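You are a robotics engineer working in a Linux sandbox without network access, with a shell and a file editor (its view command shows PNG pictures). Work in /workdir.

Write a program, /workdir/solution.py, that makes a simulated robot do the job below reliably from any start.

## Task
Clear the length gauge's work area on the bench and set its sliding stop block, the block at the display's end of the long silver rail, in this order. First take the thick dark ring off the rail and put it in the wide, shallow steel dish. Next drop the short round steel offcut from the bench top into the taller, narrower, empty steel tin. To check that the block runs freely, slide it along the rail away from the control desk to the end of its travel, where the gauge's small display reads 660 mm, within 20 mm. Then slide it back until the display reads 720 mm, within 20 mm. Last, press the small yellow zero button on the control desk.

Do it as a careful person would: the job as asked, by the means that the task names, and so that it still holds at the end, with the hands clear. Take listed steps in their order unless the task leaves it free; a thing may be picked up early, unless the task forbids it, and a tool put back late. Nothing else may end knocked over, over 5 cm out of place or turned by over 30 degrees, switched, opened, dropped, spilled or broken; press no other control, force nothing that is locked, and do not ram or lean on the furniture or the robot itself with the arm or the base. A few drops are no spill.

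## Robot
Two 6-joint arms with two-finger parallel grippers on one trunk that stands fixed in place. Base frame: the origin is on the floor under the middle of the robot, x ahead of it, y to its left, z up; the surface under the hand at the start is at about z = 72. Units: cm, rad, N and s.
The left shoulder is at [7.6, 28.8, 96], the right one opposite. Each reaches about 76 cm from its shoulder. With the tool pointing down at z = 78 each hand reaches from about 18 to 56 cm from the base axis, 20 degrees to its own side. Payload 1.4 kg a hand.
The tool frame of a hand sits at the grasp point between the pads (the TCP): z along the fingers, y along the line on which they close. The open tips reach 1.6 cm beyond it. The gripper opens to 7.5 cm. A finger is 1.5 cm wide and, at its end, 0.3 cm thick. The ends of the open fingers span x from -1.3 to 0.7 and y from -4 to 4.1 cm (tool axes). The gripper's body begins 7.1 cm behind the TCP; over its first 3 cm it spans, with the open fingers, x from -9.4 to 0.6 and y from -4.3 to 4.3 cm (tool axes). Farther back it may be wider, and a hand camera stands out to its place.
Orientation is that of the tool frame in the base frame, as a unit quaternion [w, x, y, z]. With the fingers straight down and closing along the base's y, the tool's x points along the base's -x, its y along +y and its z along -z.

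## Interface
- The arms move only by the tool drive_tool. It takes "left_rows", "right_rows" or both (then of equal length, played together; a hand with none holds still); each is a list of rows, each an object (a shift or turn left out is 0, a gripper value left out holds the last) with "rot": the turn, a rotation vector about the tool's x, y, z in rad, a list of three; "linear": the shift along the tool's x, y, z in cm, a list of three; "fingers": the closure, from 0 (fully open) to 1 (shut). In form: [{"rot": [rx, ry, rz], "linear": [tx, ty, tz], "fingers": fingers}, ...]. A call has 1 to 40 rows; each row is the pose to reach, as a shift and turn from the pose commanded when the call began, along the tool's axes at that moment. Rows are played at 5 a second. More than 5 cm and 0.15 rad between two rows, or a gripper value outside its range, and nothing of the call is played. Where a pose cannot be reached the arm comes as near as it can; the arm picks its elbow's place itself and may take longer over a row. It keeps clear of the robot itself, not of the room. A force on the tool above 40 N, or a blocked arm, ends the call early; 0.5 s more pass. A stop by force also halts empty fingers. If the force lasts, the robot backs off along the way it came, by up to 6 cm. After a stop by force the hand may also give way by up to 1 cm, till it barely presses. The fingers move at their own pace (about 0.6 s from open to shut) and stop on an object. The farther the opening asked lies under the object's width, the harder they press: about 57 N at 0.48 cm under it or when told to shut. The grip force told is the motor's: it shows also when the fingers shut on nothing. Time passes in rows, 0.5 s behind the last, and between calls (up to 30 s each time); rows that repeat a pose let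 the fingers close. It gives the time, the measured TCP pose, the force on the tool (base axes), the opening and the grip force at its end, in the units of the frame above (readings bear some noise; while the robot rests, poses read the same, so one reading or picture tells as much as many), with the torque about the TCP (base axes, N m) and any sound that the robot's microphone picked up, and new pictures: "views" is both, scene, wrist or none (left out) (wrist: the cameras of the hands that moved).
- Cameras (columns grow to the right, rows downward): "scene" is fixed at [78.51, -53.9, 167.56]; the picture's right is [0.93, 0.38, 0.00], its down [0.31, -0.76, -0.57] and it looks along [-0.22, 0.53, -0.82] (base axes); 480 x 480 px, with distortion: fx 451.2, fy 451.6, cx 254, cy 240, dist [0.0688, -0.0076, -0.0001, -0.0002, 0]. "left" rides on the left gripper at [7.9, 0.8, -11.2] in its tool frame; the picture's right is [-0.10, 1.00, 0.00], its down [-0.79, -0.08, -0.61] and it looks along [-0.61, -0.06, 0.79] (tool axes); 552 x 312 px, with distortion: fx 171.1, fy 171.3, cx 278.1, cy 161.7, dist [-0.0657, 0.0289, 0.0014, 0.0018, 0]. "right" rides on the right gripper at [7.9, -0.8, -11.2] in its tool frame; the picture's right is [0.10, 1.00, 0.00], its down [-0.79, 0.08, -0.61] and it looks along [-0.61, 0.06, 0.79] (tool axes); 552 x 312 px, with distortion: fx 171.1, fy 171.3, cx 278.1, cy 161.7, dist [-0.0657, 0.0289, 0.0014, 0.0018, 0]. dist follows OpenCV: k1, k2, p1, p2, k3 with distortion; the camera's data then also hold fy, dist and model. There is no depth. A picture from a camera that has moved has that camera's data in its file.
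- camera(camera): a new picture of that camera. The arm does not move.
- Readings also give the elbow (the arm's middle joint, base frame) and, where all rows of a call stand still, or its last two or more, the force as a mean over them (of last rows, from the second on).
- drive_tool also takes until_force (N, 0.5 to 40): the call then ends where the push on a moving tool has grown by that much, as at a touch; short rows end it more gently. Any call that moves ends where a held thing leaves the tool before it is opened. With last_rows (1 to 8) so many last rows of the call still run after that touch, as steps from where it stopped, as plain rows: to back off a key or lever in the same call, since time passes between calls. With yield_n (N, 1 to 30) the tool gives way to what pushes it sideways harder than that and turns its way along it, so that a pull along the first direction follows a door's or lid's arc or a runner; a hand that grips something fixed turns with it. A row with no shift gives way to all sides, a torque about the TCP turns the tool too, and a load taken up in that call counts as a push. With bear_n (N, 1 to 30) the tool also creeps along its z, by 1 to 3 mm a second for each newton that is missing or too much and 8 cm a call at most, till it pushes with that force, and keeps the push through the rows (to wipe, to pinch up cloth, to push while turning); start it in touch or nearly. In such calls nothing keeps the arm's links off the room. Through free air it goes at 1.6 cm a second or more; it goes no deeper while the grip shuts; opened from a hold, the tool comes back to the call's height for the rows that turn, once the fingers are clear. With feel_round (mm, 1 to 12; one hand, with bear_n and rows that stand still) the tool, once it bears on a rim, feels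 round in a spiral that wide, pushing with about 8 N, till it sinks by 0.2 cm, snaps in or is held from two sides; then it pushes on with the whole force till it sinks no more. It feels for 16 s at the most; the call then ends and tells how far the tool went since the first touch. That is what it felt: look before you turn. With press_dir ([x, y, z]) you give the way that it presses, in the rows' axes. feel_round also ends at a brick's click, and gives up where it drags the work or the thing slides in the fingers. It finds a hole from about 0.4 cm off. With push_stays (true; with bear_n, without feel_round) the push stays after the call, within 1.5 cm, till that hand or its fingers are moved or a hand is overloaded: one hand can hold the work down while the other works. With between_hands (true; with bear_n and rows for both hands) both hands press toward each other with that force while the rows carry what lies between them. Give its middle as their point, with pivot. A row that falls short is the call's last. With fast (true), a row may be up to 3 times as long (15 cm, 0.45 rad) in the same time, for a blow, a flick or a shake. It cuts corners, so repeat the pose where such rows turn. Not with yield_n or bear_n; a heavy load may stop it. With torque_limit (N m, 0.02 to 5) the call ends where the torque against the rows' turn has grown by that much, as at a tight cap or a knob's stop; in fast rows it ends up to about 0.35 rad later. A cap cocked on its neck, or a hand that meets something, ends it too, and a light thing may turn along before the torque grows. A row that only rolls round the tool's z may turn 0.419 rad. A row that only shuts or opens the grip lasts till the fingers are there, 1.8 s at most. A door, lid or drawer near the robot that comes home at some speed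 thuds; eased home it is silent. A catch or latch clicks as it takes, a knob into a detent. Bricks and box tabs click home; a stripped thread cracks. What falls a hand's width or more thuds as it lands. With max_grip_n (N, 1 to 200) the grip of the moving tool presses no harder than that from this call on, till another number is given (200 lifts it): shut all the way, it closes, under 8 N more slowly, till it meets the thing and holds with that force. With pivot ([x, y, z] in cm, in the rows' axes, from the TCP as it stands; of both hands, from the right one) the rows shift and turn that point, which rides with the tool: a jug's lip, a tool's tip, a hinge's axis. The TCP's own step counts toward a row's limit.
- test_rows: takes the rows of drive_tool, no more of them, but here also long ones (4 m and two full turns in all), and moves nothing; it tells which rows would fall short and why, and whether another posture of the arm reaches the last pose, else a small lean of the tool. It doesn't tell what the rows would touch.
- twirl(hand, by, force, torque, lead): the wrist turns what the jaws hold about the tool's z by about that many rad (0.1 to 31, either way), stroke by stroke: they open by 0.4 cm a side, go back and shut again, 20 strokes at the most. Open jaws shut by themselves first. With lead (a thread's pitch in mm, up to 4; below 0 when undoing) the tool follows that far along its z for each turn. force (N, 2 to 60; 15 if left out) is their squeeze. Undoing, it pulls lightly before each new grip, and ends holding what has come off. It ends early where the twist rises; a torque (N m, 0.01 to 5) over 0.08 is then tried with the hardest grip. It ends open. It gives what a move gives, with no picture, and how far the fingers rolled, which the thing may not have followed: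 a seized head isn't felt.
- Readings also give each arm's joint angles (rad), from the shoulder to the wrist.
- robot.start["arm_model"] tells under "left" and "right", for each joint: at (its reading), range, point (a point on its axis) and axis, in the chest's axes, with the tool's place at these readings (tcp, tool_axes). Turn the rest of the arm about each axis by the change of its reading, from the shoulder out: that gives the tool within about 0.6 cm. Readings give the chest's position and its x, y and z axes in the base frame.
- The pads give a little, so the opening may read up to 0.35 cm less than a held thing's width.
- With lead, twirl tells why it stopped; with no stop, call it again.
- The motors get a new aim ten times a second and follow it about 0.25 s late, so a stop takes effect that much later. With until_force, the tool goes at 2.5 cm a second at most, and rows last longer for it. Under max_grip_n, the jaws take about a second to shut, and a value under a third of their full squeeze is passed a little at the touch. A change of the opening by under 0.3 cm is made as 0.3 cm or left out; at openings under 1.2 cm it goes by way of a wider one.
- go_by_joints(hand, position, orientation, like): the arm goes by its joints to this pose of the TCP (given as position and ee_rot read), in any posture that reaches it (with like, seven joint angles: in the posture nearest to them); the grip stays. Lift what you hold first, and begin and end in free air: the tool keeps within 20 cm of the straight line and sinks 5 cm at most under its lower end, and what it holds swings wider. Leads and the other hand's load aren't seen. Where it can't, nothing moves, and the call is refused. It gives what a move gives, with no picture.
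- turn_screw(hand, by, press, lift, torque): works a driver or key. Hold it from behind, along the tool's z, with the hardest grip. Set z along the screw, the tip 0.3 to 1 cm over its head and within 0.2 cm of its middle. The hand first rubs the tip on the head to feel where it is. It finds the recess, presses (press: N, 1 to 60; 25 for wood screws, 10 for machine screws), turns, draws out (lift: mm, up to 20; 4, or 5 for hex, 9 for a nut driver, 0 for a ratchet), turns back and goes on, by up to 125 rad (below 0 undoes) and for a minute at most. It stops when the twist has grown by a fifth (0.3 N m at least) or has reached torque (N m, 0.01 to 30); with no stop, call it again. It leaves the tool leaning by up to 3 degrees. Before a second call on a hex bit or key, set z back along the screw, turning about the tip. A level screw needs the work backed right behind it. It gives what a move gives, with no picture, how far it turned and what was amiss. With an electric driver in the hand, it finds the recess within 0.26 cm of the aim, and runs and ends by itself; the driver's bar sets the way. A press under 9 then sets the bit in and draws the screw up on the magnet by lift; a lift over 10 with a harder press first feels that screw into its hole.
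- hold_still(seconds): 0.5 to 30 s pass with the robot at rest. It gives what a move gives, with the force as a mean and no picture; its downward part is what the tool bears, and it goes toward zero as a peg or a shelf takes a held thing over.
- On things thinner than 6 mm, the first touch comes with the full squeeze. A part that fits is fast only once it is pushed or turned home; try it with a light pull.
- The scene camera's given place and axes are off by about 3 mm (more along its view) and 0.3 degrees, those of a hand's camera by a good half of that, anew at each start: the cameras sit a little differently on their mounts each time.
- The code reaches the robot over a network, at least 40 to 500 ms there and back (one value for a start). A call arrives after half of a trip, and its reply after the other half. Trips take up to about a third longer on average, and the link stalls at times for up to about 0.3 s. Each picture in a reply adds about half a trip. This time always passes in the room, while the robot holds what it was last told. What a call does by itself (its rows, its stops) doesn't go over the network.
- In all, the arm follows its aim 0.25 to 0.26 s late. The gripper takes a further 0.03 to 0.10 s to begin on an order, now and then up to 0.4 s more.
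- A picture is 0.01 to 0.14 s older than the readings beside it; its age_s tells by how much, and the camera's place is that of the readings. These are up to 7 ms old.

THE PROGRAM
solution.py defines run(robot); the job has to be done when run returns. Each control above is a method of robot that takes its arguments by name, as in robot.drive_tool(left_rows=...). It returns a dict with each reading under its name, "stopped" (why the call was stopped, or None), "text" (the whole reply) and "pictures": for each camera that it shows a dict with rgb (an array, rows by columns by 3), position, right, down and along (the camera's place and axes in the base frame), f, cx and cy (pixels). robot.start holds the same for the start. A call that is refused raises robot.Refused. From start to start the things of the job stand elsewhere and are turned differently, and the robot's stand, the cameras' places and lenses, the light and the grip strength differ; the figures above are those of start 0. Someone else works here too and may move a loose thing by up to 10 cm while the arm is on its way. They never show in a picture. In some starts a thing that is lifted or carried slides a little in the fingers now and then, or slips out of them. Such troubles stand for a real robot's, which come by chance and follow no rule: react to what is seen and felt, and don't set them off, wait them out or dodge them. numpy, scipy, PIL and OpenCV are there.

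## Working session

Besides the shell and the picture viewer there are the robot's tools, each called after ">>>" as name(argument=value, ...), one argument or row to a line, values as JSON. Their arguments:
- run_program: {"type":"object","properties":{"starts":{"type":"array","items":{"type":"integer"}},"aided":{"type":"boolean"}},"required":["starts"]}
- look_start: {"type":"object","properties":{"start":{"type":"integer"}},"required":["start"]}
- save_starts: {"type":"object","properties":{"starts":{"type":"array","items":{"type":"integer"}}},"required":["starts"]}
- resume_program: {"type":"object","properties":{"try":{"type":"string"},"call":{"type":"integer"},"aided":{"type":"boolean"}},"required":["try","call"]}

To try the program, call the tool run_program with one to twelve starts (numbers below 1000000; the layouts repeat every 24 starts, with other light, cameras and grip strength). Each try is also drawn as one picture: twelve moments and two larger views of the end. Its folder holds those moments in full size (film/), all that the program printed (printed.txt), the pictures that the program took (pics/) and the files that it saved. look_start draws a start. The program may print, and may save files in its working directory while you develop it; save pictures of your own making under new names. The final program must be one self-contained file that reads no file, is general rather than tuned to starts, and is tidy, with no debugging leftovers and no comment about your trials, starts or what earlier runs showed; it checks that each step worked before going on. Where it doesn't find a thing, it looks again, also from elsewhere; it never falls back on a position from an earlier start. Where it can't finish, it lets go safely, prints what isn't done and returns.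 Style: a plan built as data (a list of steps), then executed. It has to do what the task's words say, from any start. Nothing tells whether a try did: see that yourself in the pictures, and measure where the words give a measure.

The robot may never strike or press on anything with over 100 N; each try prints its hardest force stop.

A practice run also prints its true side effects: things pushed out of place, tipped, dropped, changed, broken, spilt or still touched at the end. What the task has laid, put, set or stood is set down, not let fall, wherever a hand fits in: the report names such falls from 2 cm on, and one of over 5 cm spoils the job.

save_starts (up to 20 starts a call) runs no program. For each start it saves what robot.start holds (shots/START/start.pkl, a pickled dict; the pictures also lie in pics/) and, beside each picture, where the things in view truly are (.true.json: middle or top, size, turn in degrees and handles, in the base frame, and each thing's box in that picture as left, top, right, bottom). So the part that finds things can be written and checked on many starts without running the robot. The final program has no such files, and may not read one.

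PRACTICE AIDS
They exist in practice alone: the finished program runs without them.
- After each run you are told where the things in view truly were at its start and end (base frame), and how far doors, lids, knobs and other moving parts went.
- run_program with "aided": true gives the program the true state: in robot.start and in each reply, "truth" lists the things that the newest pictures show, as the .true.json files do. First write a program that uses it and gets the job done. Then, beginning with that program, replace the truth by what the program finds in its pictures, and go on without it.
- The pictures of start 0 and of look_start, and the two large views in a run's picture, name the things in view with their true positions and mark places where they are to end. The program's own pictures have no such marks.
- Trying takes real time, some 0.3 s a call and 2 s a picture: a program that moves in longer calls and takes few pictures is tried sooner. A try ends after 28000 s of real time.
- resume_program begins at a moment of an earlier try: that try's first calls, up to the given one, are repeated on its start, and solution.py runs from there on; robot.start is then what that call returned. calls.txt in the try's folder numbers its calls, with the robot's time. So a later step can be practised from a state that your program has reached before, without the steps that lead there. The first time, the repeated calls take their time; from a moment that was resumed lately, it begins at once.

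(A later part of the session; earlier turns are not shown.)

View /workdir/tmp/a.png

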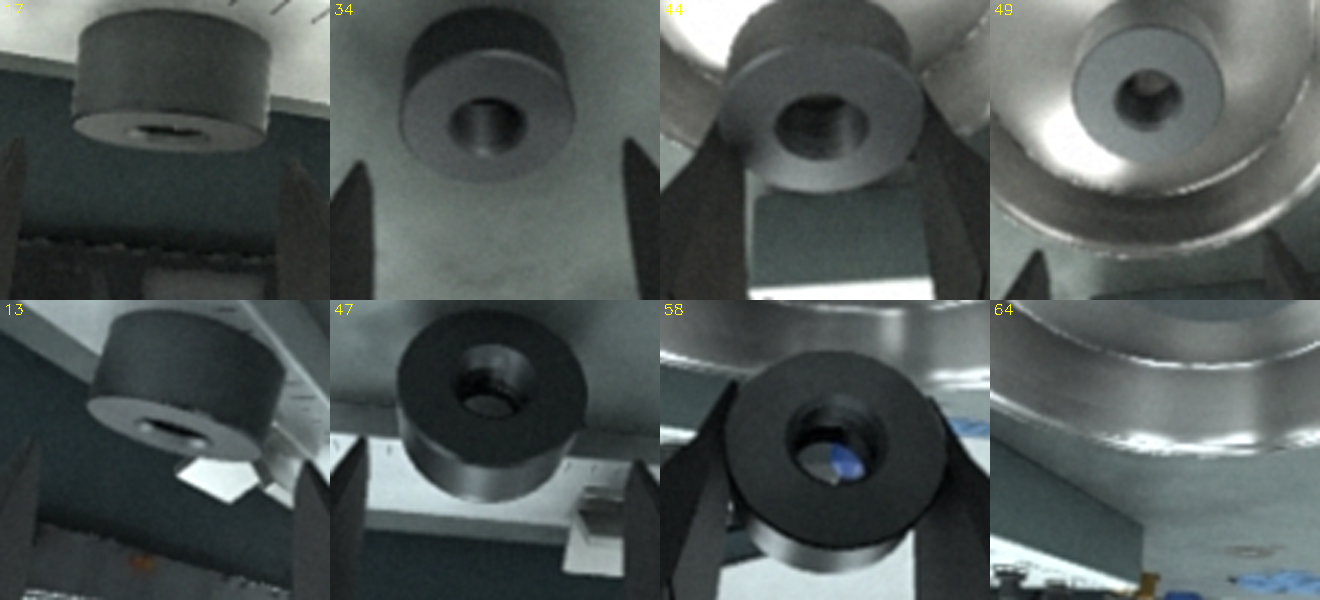

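```bash
cd /workdir/src; wc -l *.py; cat build.sh; cat p1_model.py p2_kin.py
```

```text
   92 dev.py
   26 drop.py
  171 p1_model.py
   78 p2_kin.py
  322 p3_vision.py
  172 p4_arm.py
  360 p5_cell.py
  344 p6_steps.py
 1565 total
#!/bin/bash
cd /workdir/src; cat p1_model.py p2_kin.py p3_vision.py p4_arm.py p5_cell.py p6_steps.py > ../final.py
if [ "$1" = final ]; then cp ../final.py ../solution.py; else cat ../final.py dev.py > ../solution.py; fi
"""Clear the length gauge's work area, set its stop block and press the zero button.

The gauge (rail, display, control desk, racks) is one rigid fixture. Its outline is fitted to
each picture, which tells both where it stands and where a hand truly is. Loose things are
found by their outlines just before they are used. Lengths are in cm, and places are in the
gauge's frame: origin under the block's home, y toward the desk, x away from the robot's side.
"""
import copy
import itertools
from collections import namedtuple

import cv2
import numpy as np
from scipy.spatial.transform import Rotation

UP = np.array([0.0, 0.0, 1.0])


class Failed(Exception):
    """A step cannot be finished."""


class NotFound(Failed):
    """A thing is seen nowhere."""


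class OutOfReach(Failed):
    """Neither hand can get at a thing."""


class Interrupted(Exception):
    """A move was cut short, or the thing in the hand was lost."""


# ---------------------------------------------------------------- shapes

BENCH, RAIL, DESK = 72.0, 73.6, 77.95
BENCH_AREA = (-59.3, 10.9, -80.0, 60.0)
RAIL_BOX = (-3.5, 3.5, -81.0, 5.9, RAIL)
DESK_BOX = (-17.55, 10.5, 10.0, 54.3, DESK)
DISPLAY_BOX = (-10.0, -3.6, -4.08, 6.8, 74.85)
REST_BOXES = [(-2.12, 2.12, y - 2.08, y + 2.08, 76.46) for y in (-24.3, -65.1)]
RACK_BOXES = [(-32.7, -8.7, y - 1.5, y + 1.5, 75.5) for y in (-20.3, -66.9)]
WALL_BOXES = [(11.0, 60.0, -200.0, 200.0, 110.0), (-200.0, 200.0, -200.0, -82.0, 100.0)]
BOXES = [RAIL_BOX, DESK_BOX, DISPLAY_BOX, (-2.6, 2.6, -81.0, -76.0, 78.0)] + REST_BOXES + RACK_BOXES
EMERGENCY_STOP = (-10.05, 14.65, 2.0, 82.0)
ZERO_BUTTON = (-1.5, 22.0, 1.16, 79.5)
OTHER_BUTTONS = [(-11.5, y, 1.17, 79.5) for y in (22.0, 28.5, 35.0)] + [(-1.5, y, 1.16, 79.5) for y in (28.5, 35.0)]
SWITCHES = [(x, y, 2.2, 81.5) for x in (-11.4, -1.5, 8.0) for y in (42.5, 49.5)]
POSTS = [EMERGENCY_STOP] + OTHER_BUTTONS + SWITCHES
BLOCK_BOX = (-2.5, 2.5, -2.0, 2.0, 77.7)
KNOB_RADIUS, PUSH_LEVEL = 1.5, 79.7
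TRAVEL_END, END_READING = -10.15, 660.0

# The robot's own beam, arm mounts and mast with the margin that it keeps from them, in the base frame.
ROBOT_BODY = ([(-20.0, 17.0, -47.0, 47.0, 86.0)], [(6.0, -30.0, 7.0, 100.0), (6.0, 30.0, 7.0, 100.0),
                                                   (3.0, 0.0, 12.5, 200.0)])

# weight in N; sure is the least fit of its outline at which a thing counts as seen
Kind = namedtuple("Kind", "radius height weight sure")
KINDS = {
    "tin": Kind(4.6, 7.0, 0.0, 0.45),
    "dish": Kind(7.55, 4.2, 0.0, 0.45),
    "block": Kind(KNOB_RADIUS, 7.0, 0.0, 0.28),
    "ring": Kind(2.58, 2.4, 3.1, 0.55),
    "offcut": Kind(1.05, 1.4, 0.4, 0.6),
}
SMALL_THINGS = ("ring", "offcut")
Vessel = namedtuple("Vessel", "floor inner_radius")
VESSELS = {"dish": Vessel(73.4, 6.3), "tin": Vessel(72.3, 4.15)}


def frame(axes=np.eye(3), origin=(0.0, 0.0, 0.0)):
    """Homogeneous transforms from (stacks of) axes and origins."""
    axes, origin = np.asarray(axes), np.asarray(origin)
    out = np.zeros(np.broadcast_shapes(axes.shape[:-2], origin.shape[:-1]) + (4, 4))
    out[..., :3, :3], out[..., :3, 3], out[..., 3, 3] = axes, origin, 1.0
    return out


def turn(vector):
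    return Rotation.from_rotvec(vector).as_matrix()


def displacement(vector):
    """The transform that (each row of) three turns and three shifts stands for."""
    return frame(turn(vector[..., :3]), vector[..., 3:])


def as_vector(transform):
    return np.concatenate([Rotation.from_matrix(transform[..., :3, :3]).as_rotvec(), transform[..., :3, 3]], -1)


def angle_between(a, b):
    """The angle between the axes of (stacks of) poses."""
    return np.arccos(np.clip(((a[..., :3, :3] * b[..., :3, :3]).sum((-1, -2)) - 1) / 2, -1, 1))


def apply(pose, points):
    """Points (n, 3) carried by one pose or by a stack of poses."""
    return np.asarray(points) @ np.swapaxes(pose[..., :3, :3], -1, -2) + pose[..., None, :3, 3]


def shifted(pose, by):
    return frame(origin=by) @ pose


def vectors(*parts):
    return np.stack(np.broadcast_arrays(*parts), -1)


def length(v):
    return np.linalg.norm(v, axis=-1)


def dot(a, b):
    return (a * b).sum(-1)


def inside(points, box, margin=0.0):
    x, y = points[..., 0], points[..., 1]
    return (x > box[0] - margin) & (x < box[1] + margin) & (y > box[2] - margin) & (y < box[3] + margin)


def distance(points, boxes, posts, hoops=(), horizon=4.0):
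    """Signed distance, up to the horizon, to the nearest solid.

    Boxes are (x0, x1, y0, y1, top), posts (x, y, radius, top) and hoops (x, y, inner radius, outer radius, top).
    """
    x, y, z = np.ascontiguousarray(np.moveaxis(points, -1, 0))
    low, high = ([extreme(a, initial=sign * 1e3) - sign * horizon for a in (x, y, z)]
                 for extreme, sign in ((np.min, 1), (np.max, -1)))

    def matters(x0, x1, y0, y1, top):
        return x1 > low[0] and x0 < high[0] and y1 > low[1] and y0 < high[1] and top > low[2]

    def gap(a, b):
        return np.sqrt(np.maximum(a, 0) ** 2 + np.maximum(b, 0) ** 2) + np.minimum(np.maximum(a, b), 0)

    nearest = np.full(z.shape, horizon)
    for x0, x1, y0, y1, top in boxes:
        if matters(x0, x1, y0, y1, top):
            beside = gap(np.maximum(x0 - x, x - x1), np.maximum(y0 - y, y - y1))
            nearest = np.minimum(nearest, gap(beside, z - top))
    for cx, cy, inner, outer, top in [(cx, cy, -r, r, top) for cx, cy, r, top in posts] + list(hoops):
        if matters(cx - outer, cx + outer, cy - outer, cy + outer, top):
            out = np.sqrt((x - cx) ** 2 + (y - cy) ** 2)
            nearest = np.minimum(nearest, gap(np.maximum(inner - out, out - outer), z - top))
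    return nearest


def blocked(eye, points, boxes, posts, shrink=0.2):
    """Whether the sight line from the eye to each point passes through a solid."""
    ray = points - eye + 1e-6
    hit = np.zeros(ray.shape[:-1], bool)
    for solid in list(boxes) + list(posts):
        spans = [((0.0 - eye[2]) / ray[..., 2], (solid[-1] - shrink - eye[2]) / ray[..., 2])]
        if len(solid) == 5:
            spans += [((solid[2 * i] + shrink - eye[i]) / ray[..., i],
                       (solid[2 * i + 1] - shrink - eye[i]) / ray[..., i]) for i in (0, 1)]
        else:
            flat, to = ray[..., :2], np.array(solid[:2]) - eye[:2]
            middle = flat @ to / dot(flat, flat)
            half = np.sqrt(np.maximum(middle ** 2 - (to @ to - (solid[2] - shrink) ** 2) / dot(flat, flat), 0))
            spans.append((middle - half, middle + half))
        enter = np.max([np.minimum(*span) for span in spans], 0)
        leave = np.min([np.maximum(*span) for span in spans], 0)
        hit |= np.maximum(enter, 0) < np.minimum(leave, 1)
    return hit


# ---------------------------------------------------------------- the arm's geometry

SIDES = {"left": 1, "right": -1}
SHOULDER_OUT, UPPER_ARM, FOREARM, ELBOW_BEND, WRIST = 2.0, 26.4, 25.224, 0.2402, 7.4
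TOOL_ALONG, TOOL_ACROSS = 16.63, 4.4
FULL_OPENING, TIP = 7.5, 1.6
# A finger's sections: z, lowest x and thickness, in tool axes. Its straight edge lies at x = 0.6.
FINGER = [(1.6, -0.6, 0.2), (0.8, -1.4, 0.35), (0.0, -2.2, 0.5), (-1.0, -3.3, 0.7), (-2.0, -4.6, 0.9),
          (-3.0, -6.2, 1.5), (-4.0, -9.4, 2.0), (-5.2, -9.4, 2.4), (-6.5, -9.4, 2.4)]
FINGER_EDGE = 0.6
LENS = (7.9, 0.0, -11.2)


def arm_base(side):
    return np.array([6.0, 30.0 * side, 96.0])


def tool_axes(azimuth, pitch, roll):
    """Tool axes for fingers that point along the azimuth and pitch down; at roll 0 the camera is below."""
    out = vectors(np.cos(azimuth), np.sin(azimuth), 0.0)
    pitch, roll = np.asarray(pitch)[..., None], np.asarray(roll)[..., None]
    z, below = np.cos(pitch) * out - np.sin(pitch) * UP, -np.sin(pitch) * out - np.cos(pitch) * UP
    x = np.cos(roll) * below + np.sin(roll) * np.cross(z, below)
    return np.stack(np.broadcast_arrays(x, np.cross(z, x), z), -1)


def joints_for(side, pose):
    """The six joint angles for tool poses, and how far the wrist then is from the shoulder."""
    x, z = pose[..., :3, 0], pose[..., :3, 2]
    to = pose[..., :3, 3] - TOOL_ALONG * z - TOOL_ACROSS * x - arm_base(side)
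    azimuth = np.arctan2(to[..., 1], to[..., 0])
    out = vectors(np.cos(azimuth), np.sin(azimuth), 0.0)
    yaw, pitch = np.arcsin(dot(z, np.cross(UP, out))), np.arctan2(-z[..., 2], dot(z, out))
    ahead, above = dot(to, out) - SHOULDER_OUT - WRIST * np.cos(pitch), to[..., 2] + WRIST * np.sin(pitch)
    span = np.hypot(ahead, above)
    bend = np.arccos(np.clip((span ** 2 - UPPER_ARM ** 2 - FOREARM ** 2) / (2 * UPPER_ARM * FOREARM), -1, 1))
    rise = np.arctan2(above, ahead) + np.arctan2(FOREARM * np.sin(bend), UPPER_ARM + FOREARM * np.cos(bend))
    below = tool_axes(azimuth, pitch, 0.0)[..., 0]
    roll = np.arctan2(dot(x, np.cross(z, below)), dot(x, below))
    elbow = bend + ELBOW_BEND
    return vectors(-side * azimuth, np.pi / 2 - rise, elbow, pitch + rise - elbow,
                   np.pi / 2 + side * yaw, -side * roll), span


def chain(side, q):
    """The tool pose at (each row of) these joint angles, and the places of the shoulder, elbow and wrist."""
    q = np.moveaxis(q, -1, 0)

    def along(pitch):
        return tool_axes(-side * q[0], pitch, 0.0)[..., 2]

    lean = q[1] + q[2] - np.pi / 2
    shoulder = arm_base(side) + SHOULDER_OUT * along(0.0)
    elbow = shoulder + UPPER_ARM * along(q[1] - np.pi / 2)
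    wrist = elbow + FOREARM * along(lean - ELBOW_BEND)
    axes = (tool_axes(-side * q[0], lean + q[3], 0.0) @ turn(vectors(-side * (q[4] - np.pi / 2), 0.0, 0.0))
            @ turn(vectors(0.0, 0.0, -side * q[5])))
    tcp = wrist + WRIST * along(lean + q[3]) + axes @ [TOOL_ACROSS, 0.0, TOOL_ALONG]
    return frame(axes, tcp), np.array([shoulder, elbow, wrist])


def ball(centre, radius):
    """Points on a sphere."""
    corners = np.array([c for c in itertools.product((-1, 0, 1), repeat=3) if 0 < np.abs(c).sum() < 3])
    return centre + radius * corners / length(corners)[:, None]


def hand_parts(side, opening):
    """Point clouds of the two fingers, the gripper's body, its motor and the camera, in tool axes."""
    fingers = [np.array([(x, sign * (opening / 2 + y), z) for z, low, thickness in FINGER for y in (0, thickness)
                         for x in np.linspace(FINGER_EDGE, low, 2 + int((FINGER_EDGE - low) / 2.5))])
               for sign in (-1, 1)]
    body = np.array(list(itertools.product(np.linspace(-9.4, 0.6, 5), np.linspace(-4.3, 4.3, 5), (-6.8, -10.5))))
    motor = np.vstack([ball(np.array([-TOOL_ACROSS, 0.0, z]), 3.1) for z in (-14.0, -21.0)])
    mount = np.array([(x, y, -12.4) for x in np.arange(0.0, 7.5, 1.5) for y in (-0.8, 0.8)])
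    return fingers + [body, motor, np.vstack([mount, ball(np.array([8.6, 0.9 * side, -12.2]), 1.7)])]
```

```bash
cd /workdir/src; cat p3_vision.py
```

```text
# ---------------------------------------------------------------- outlines

# An edge point is a row (x, y, z, tangent x, y, z, polarity). Polarity is +1 where the inside of
# the outline is the brighter side, -1 where it is the darker one and 0 where it may be either.
EDGE_STEP = 0.2
BLEED = 0.001  # rad by which a thin bright line seems to spread to each side
PLACE_SPREAD = 0.3  # how far a loose thing may be from where it was seen
# The turns about x and y to try for a thing that has fallen: upright, leaning and lying on its side.
TILTS = np.array([(0.0, 0.0)] + [(tilt * np.cos(way), tilt * np.sin(way)) for tilt, whole in ((0.5, 2), (np.pi / 2, 1))
                                 for way in np.arange(6) * whole * np.pi / 6])


def segment(a, b, polarity=0):
    a, b = np.array(a, float), np.array(b, float)
    n = max(2, int(length(b - a) / EDGE_STEP))
    share = (np.arange(n)[:, None] + 0.5) / n
    return np.c_[a + share * (b - a), np.tile((b - a) / length(b - a), (n, 1)), np.full(n, polarity)]


def rectangle(x0, x1, y0, y1, z, polarity=0):
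    corners = [(x0, y0, z), (x1, y0, z), (x1, y1, z), (x0, y1, z)]
    return np.vstack([segment(corners[i - 1], corners[i], polarity) for i in range(4)])


def uprights(x0, x1, y0, y1, top, bottom):
    return np.vstack([segment((x, y, bottom), (x, y, top)) for x in (x0, x1) for y in (y0, y1)])


def rim(places, radius, height, angles, polarity=0):
    """Edge points on level circles round each of the places."""
    cos, sin = np.cos(angles), np.sin(angles)
    x, y, z = np.moveaxis(np.asarray(places, float)[..., None, :], -1, 0)
    return vectors(x + radius * cos, y + radius * sin, z + height, -sin, cos, 0.0, polarity)


def circle(x, y, radius, z, polarity=0):
    return rim((x, y, z), radius, 0.0, np.arange(0, 2 * np.pi, EDGE_STEP / radius), polarity)


def vee(x0, x1, y0, y1, top):
    """The far plate of a V-shaped rest, and the ends of both plates."""
    return np.vstack([segment((x1, y0, top), (x1, y1, top))]
                     + [segment((0.0, y, top - x1), (x, y, top)) for x in (x0, x1) for y in (y0, y1)])


GAUGE_EDGES = np.vstack(
    [rectangle(*RAIL_BOX, 1), rectangle(*RAIL_BOX[:4], BENCH), rectangle(*DESK_BOX, 1),
     rectangle(*DESK_BOX[:4], BENCH), uprights(*DESK_BOX, BENCH), rectangle(*DISPLAY_BOX),
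     rectangle(-8.6, -5.1, -2.95, 5.68, 75.06, 1), rectangle(1.14, 6.52, 19.84, 37.3, 78.2, -1),
     circle(*EMERGENCY_STOP[:2], 3.47, 78.24), circle(*EMERGENCY_STOP[:3], 81.6)]
    + [circle(*button[:3], 79.25) for button in [ZERO_BUTTON] + OTHER_BUTTONS]
    + [rectangle(*box[:4], 72.15, -1) for box in RACK_BOXES] + [vee(*box) for box in REST_BOXES])
BENCH_EDGES = np.vstack([segment((x, BENCH_AREA[2], BENCH), (x, end, BENCH))
                         for x, end in zip(BENCH_AREA, (BENCH_AREA[3], DESK_BOX[2]))])
BLOCK_EDGES = np.vstack([rectangle(*BLOCK_BOX), rectangle(*BLOCK_BOX[:4], RAIL), uprights(*BLOCK_BOX, RAIL)])


# Round things: their level edges (part, radius, height, polarity), then their wall's two ends.
ROUND_EDGES = {
    "ring": ([("all", 2.65, 2.4, 0), ("all", 1.15, 2.4, 0), ("near", 2.6, 0.0, -1)], (2.6, 0.0), (2.63, 2.4)),
    "offcut": ([("all", 1.03, 1.32, 1), ("near", 1.03, 0.0, -1)], (1.03, 0.0), (1.05, 1.3)),
    "tin": ([("thin", 4.59, 7.0, 1), ("thin", 4.29, 7.0, -1), ("near", 4.05, 0.0, 0)], (4.05, 0.0), (4.4, 7.0)),
    "dish": ([("all", 7.56, 4.25, 0), ("far", 6.4, 1.35, 0)], (6.6, 1.5), (7.4, 4.0)),
    "block": ([("all", KNOB_RADIUS, 7.0, 0), ("near", KNOB_RADIUS, 5.8, -1)], (KNOB_RADIUS, 5.8), (KNOB_RADIUS, 7.0)),
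}


def outline(name, places, eye, count=None):
    """Edge points (..., m, 7) of a thing standing at each of the places, with count of them to a full circle."""
    places = np.asarray(places, float)
    if places.shape[-1] > 3:
        return tilted_outline(name, places, eye, count)
    levels, low, high = ROUND_EDGES[name]
    step = 2 * np.pi * high[0] / count if count else EDGE_STEP
    to = eye[:2] - places[..., None, :2]
    bearing = np.arctan2(to[..., 1], to[..., 0])
    tangent = np.arccos(np.minimum(high[0] / length(to), 1.0))
    parts, bleed = [], BLEED * length(eye - places[..., None, :])
    for part, radius, height, polarity in levels:
        middle, half = {"near": (0.0, 0.85 * tangent), "far": (np.pi, 1.2)}.get(part, (0.0, np.pi))
        n = int((2.5 if part in ("near", "far") else 6.3) * radius / step)
        angles = bearing + middle + half * (2 * np.arange(n) + 1 - n) / n
        parts.append(rim(places, radius + polarity * bleed * (part == "thin"), height, angles, polarity))
    n = max(1, int(0.7 * (high[1] - low[1]) / step))
    radius, height = (a + (b - a) * (np.arange(n) + 0.5) / n for a, b in zip(low, high))
    for sign in (-1, 1):
        parts.append(rim(places, radius, height, bearing + sign * tangent))
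        parts[-1][..., 3:6] = UP
    if name == "block":
        edges = BLOCK_EDGES[::max(1, int(step / EDGE_STEP))]
        edges = edges[~blocked(eye - places.reshape(-1, 3).mean(0) * [1, 1, 0], edges[:, :3], [BLOCK_BOX], [])]
        parts.append(edges + (places[..., :2] @ np.eye(2, 7))[..., None, :])
    return np.concatenate(parts, -2)


def middle_height(name, tilt):
    """How high the middle of a thing is over the support that it touches with this tilt."""
    return KINDS[name].height / 2 * np.abs(np.cos(tilt)) + KINDS[name].radius * np.abs(np.sin(tilt))


def tilted_poses(name, places):
    """The middles and axes of a thing, from places with two more figures: its turn about x and y."""
    heights = middle_height(name, length(places[..., 3:]))
    return frame(turn(places[..., 3:] @ np.eye(2, 3)), places[..., :3] + heights[..., None] * UP)


def tilted_outline(name, places, eye, count):
    """The outline of a thing that may have fallen over, as the upright one seen from its own axes."""
    poses = tilted_poses(name, places)
    facing = np.copysign(1.0, dot(eye - poses[..., :3, 3], poses[..., :3, 2]))
    poses[..., :3, 1:3] *= facing[..., None, None]
    own_eye = apply(np.linalg.inv(poses), [eye])
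    edges = outline(name, -own_eye[..., 0, :] - KINDS[name].height / 2 * UP, np.zeros(3), count)
    return np.concatenate([apply(poses, edges[..., :3] + own_eye), edges[..., 3:6] @ np.swapaxes(poses, -1, -2)[..., :3, :3],
                           edges[..., 6:] * (length(places[..., 3:]) < 0.1)[..., None, None]], -1)


# ---------------------------------------------------------------- pictures


class View:
    """A picture with its camera's pose, and a measure of how well edges fit it."""

    def __init__(self, picture, from_base, robot_parts):
        self.rgb, self.earlier = picture["rgb"], None
        self.changed = np.ones(self.rgb.shape[:2], bool)
        self.focal = np.array([picture["f"], picture.get("fy", picture["f"])])
        self.centre = np.array([picture["cx"], picture["cy"]])
        self.dist = np.array(picture.get("dist", np.zeros(5)), float)
        axes = np.stack([picture["right"], picture["down"], picture["along"]], 1)
        self.pose = frame(axes, picture["position"])
        self.free = np.ones(self.rgb.shape[:2], np.uint8)
        for part in robot_parts:
            part = part[(part - self.eye) @ axes[:, 2] > 1.0]
            if len(part) > 2:
                cv2.fillConvexPoly(self.free, cv2.convexHull(self.pixels(part).astype(np.int32)), 0)
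        self.free = cv2.erode(self.free, np.ones((7, 7), np.uint8))
        self.pose = from_base @ self.pose

        self.image = cv2.GaussianBlur(np.log(self.rgb.astype(np.float32) / 255 + 0.25), (0, 0), 0.6)
        slope = (cv2.Sobel(self.image, -1, 1, 0) + 1j * cv2.Sobel(self.image, -1, 0, 1)) / 8
        energy = (np.abs(slope) ** 2).mean(2)
        noise, grey = 0.012 ** 2 + 4 * np.quantile(energy, 0.25), slope.mean(2)

        def field(scale):
            either, brighter = (slope ** 2).mean(2) * scale, grey * np.abs(grey) * scale
            return np.dstack([either.real, either.imag, brighter.real, brighter.imag]).astype(np.float32)

        # The crests of the edges tell where an outline lies; their flanks too tell whether it is there.
        self.crests = field(self.free / (cv2.dilate(energy, np.ones((5, 5))) + noise))
        self.fields = {0.0: field(self.free / (energy + noise))}

    def since(self, earlier):
        """This view with only what is new since an earlier one of the same fixed camera."""
        change = self.image.mean(2) - earlier.image.mean(2)
        change = cv2.GaussianBlur(np.abs(change - cv2.GaussianBlur(change, (0, 0), 6.0)), (0, 0), 2.0)
        new = copy.copy(self)
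        new.earlier = earlier
        new.changed = cv2.dilate(np.uint8(change > 4.5 * np.median(change)), np.ones((9, 9))) > 0
        return new

    @property
    def eye(self):
        return self.pose[:3, 3]

    def project(self, local):
        flat = local[..., :2] / np.maximum(local[..., 2:], 1e-2)
        x, y = flat[..., 0], flat[..., 1]
        r2 = np.minimum(x * x + y * y, 5.0)
        k1, k2, p1, p2, k3 = self.dist
        radial = 1 + r2 * (k1 + r2 * (k2 + r2 * k3)) + np.clip(2 * (p1 * y + p2 * x), -0.1, 0.1)
        return vectors(x * radial + p2 * r2, y * radial + p1 * r2) * self.focal + self.centre

    def pixels(self, points):
        return self.project((points - self.eye) @ self.pose[:3, :3])

    def on_level(self, pixels, z):
        """Where the pixels' rays meet the level z; rays that miss it are left out."""
        flat = cv2.undistortPoints(((pixels - self.centre) / self.focal)[:, None], np.eye(3), self.dist)[:, 0]
        rays = np.c_[flat, np.ones(len(flat))] @ self.pose[:3, :3].T
        rays = rays[rays[:, 2] * (z - self.eye[2]) > 1e-3]
        return self.eye + rays * (z - self.eye[2]) / rays[:, 2:]

    def shows(self, points, solids):
        """Whether each point is in the picture, and hidden by neither the robot nor a solid."""
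        u, v = np.moveaxis(self.pixels(points), -1, 0)
        rows, columns = self.free.shape
        within = (u > 1) & (u < columns - 2) & (v > 1) & (v < rows - 2)
        free = self.free[np.where(within, v, 0).astype(int), np.where(within, u, 0).astype(int)] > 0
        return within & free & ~blocked(self.eye, points, *solids)

    def probes(self, edges):
        """The edges' pixels, the field values that they call for, and their pixels per cm."""
        at = self.pixels(edges[..., :3])
        step = (self.pixels(edges[..., :3] + 0.01 * edges[..., 3:6]) - at) * 100
        stretch = length(step) + 1e-9
        normal, polarity = (step[..., 1] - 1j * step[..., 0]) / stretch, edges[..., 6]
        either = normal ** 2 * (polarity == 0)
        return at, vectors(either.real, either.imag, normal.real * polarity, normal.imag * polarity), stretch

    def match(self, pixels, wanted, blur):
        """About 1 for each of the (n, m) pixels that lies on an edge such as the wanted one, else about 0."""
        if blur not in self.fields:
            self.fields[blur] = cv2.GaussianBlur(self.crests, (0, 0), blur) * np.hypot(1, blur / 0.8).item()
        found = dot(cv2.remap(self.fields[blur], pixels.astype(np.float32), None, cv2.INTER_LINEAR), wanted)
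        return found - np.maximum(self.earlier.match(pixels, wanted, blur), 0) if self.earlier else found

    def fit(self, edges, blur, solids=None, even=False):
        """How well each of a stack of outlines fits; hidden parts count half against it.

        With even, all directions count alike, so that one straight line cannot pass for a disc seen edge on.
        """
        at, wanted, _ = self.probes(edges)
        seen = self.shows(edges[..., :3], solids) if solids else np.ones(at.shape[:2])
        weight = 1.0
        if even:
            direction = wanted[..., 0] + 1j * wanted[..., 1] + (wanted[..., 2] + 1j * wanted[..., 3]) ** 2
            weight = 1 - (direction * direction.mean(1, keepdims=True).conj()).real
        return (self.match(at, wanted, blur) * seen * weight).sum(1) / ((0.5 + 0.5 * seen) * weight).sum(1)

    def align(self, fixed, loose, pivot, spread, blurs):
        """Correct the camera's pose so that the edges fit; gives the correction and the quality of the fit.

        The correction is a turn and a shift in the axes of the pose pivot; spread is its covariance.
        The loose edges may shift a little against the fixed ones. The search is made once from each blur.
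        """
        def poses(x):
            return pivot @ displacement(x[..., :6] @ scale.T) @ np.linalg.inv(pivot) @ self.pose

        def pixels(x):
            points = edges[:, :3] + edges[:, 7:] * (x[:, None, 6:] @ np.eye(2, 3))
            return self.project(apply(np.linalg.inv(poses(x)), points))

        def cost(x, blur):
            return 0.5 * dot(x, x) - self.match(pixels(x), wanted, blur).sum(1)

        def narrow_down(first):
            best = np.zeros((1, 8))
            stages = [(first, 100.0, 2500)] + [(max(0.7, first * 0.72 ** i), first * 0.66 ** (i - 1), 600)
                                               for i in range(1, 10)]
            for blur, scatter, count in stages:
                noise = random.multivariate_normal(np.zeros(8), np.linalg.inv(np.eye(8) + stiffness / scatter ** 2), count)
                x = np.vstack([best, best[random.integers(len(best), size=count)] + noise])
                best = x[np.argsort(cost(x, blur))[:count // 30]]
            return best[:8].mean(0)

        if len(fixed) < 20:
            return np.zeros(6), 0.0
        random, scale = np.random.default_rng(0), np.linalg.cholesky(spread)
        edges = np.c_[np.vstack([fixed, loose]), np.repeat([0.0, PLACE_SPREAD], [len(fixed), len(loose)])]
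        run = np.cumsum(np.minimum(self.probes(edges)[2] * EDGE_STEP, 4.0))
        edges = edges[np.unique(np.searchsorted(run, np.arange(0, run[-1], max(3.0, run[-1] / 400))))]
        wanted = self.probes(edges)[1]
        slopes = (pixels(0.01 * np.eye(8)) - pixels(np.zeros((1, 8)))).reshape(8, -1) * 100
        stiffness = slopes @ slopes.T / len(edges)
        candidates = np.array([narrow_down(blur) for blur in blurs])
        best = candidates[cost(candidates, 0.7).argmin()]
        quality = self.match(pixels(best[None]), wanted, 0.0).mean()
        self.pose = poses(best)
        return scale @ best[:6], quality

    def places_on(self, level, height):
        """Places on a level for things of this height, dense enough to cover the picture."""
        grid = vectors(*np.meshgrid(*(np.arange(0, n, 1.7) for n in self.free.shape[::-1])))
        grid = grid[self.changed[grid[..., 1].astype(int), grid[..., 0].astype(int)]]
        return self.on_level(grid, level + height) - height * UP if len(grid) else np.zeros((0, 3))

    def search(self, name, places, solids, doubted, fallen):
        """The best place for the thing near one of these, and how well it fits there. Doubted places count less.

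        For a thing that may have fallen over, its tilt is sought too and is given behind the place.
        """
        corners = rim(places, KINDS[name].radius, KINDS[name].height * np.array([1, 0, 1, 0]), np.arange(4) * 1.6)
        places = places[self.shows(corners[..., :3], solids).any(1)]
        if not len(places):
            return None, 0.0
        if fallen:
            places = np.c_[np.repeat(places, len(TILTS), 0), np.tile(TILTS, (len(places), 1))]
        for count, hiding in ((18, None), (36, solids)):
            fits = [self.fit(outline(name, places[i:i + 1000], self.eye, count), 1.2, hiding, fallen)
                    for i in range(0, len(places), 1000)]
            places = places[np.argsort(-np.concatenate(fits))[:4000]]
        peaks, size = [], places.shape[1]
        while len(places) and len(peaks) < 25:
            peaks.append(places[0])
            places = places[length(places - places[0]) > 1.0]
        peaks, step = np.array(peaks), np.array([name != "block", 1.0, 0.0, 0.7, 0.7])[:size]
        around = np.unique(step * list(itertools.product((-1, 0, 1), repeat=size)), axis=0)
        for reach, blur in ((0.4, 1.5), (0.25, 1.2), (0.15, 1.2), (0.1, 0.7), (0.05, 0.7)):
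            trials = peaks[:, None] + reach * around
            fits = self.fit(outline(name, trials.reshape(-1, size), self.eye, 48), blur, solids, fallen)
            peaks = trials[np.arange(len(peaks)), fits.reshape(len(peaks), -1).argmax(1)]
        fits = self.fit(outline(name, peaks, self.eye, 48), 0.0, solids, fallen)
        merits = fits - sum(0.15 * (length(peaks[:, :3] - place) < 1.5) for place in doubted)
        return peaks[merits.argmax()], (merits if fallen else fits)[merits.argmax()]


def find_gauge(view):
    """The gauge's most likely pose in the frame that the view is given in, or None.

    Each red spot is tried as the emergency stop, with the gauge turned all ways round it.
    """
    colour = cv2.GaussianBlur(view.rgb.astype(np.float32), (0, 0), 2.0)
    colour /= np.median(colour, (0, 1))
    red = (colour[..., 0] - colour[..., 1:].max(2)) / (colour.sum(2) + 0.5) * view.free
    rows, columns = np.nonzero((red == cv2.dilate(red, np.ones((15, 15)))) & (red > 0.08))
    spots = view.on_level(np.c_[columns, rows][np.argsort(-red[rows, columns])].astype(float), 81.5) if len(rows) else []
    spots = [spot for spot in spots if spot[0] > 0 and length(spot[:2]) < 110][:8]
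    if not spots:
        return None
    best = np.array([(x, y, a) for x, y, _ in spots for a in np.arange(0, 2 * np.pi, 0.015)])
    edges, random = GAUGE_EDGES[::10], np.random.default_rng(0)
    for blur, scatter in ((3.0, 0.0), (2.0, 0.6), (1.5, 0.3), (1.0, 0.15), (0.7, 0.08)):
        x = best if not scatter else np.repeat(best, 20, 0) + random.normal(size=(400, 3)) * scatter * [1, 1, 0.02]
        poses = frame(turn(x[:, 2:] * UP), x * [1, 1, 0]) @ frame(origin=[-EMERGENCY_STOP[0], -EMERGENCY_STOP[1], 0])
        placed = np.concatenate([apply(poses, edges[:, :3]), edges[:, 3:6] @ np.swapaxes(poses[:, :3, :3], 1, 2),
                                 np.broadcast_to(edges[:, 6:], (len(x), len(edges), 1))], -1)
        fits = view.fit(placed, blur)
        best = x[np.argsort(-fits)[:20]]
    return poses[fits.argmax()]
```

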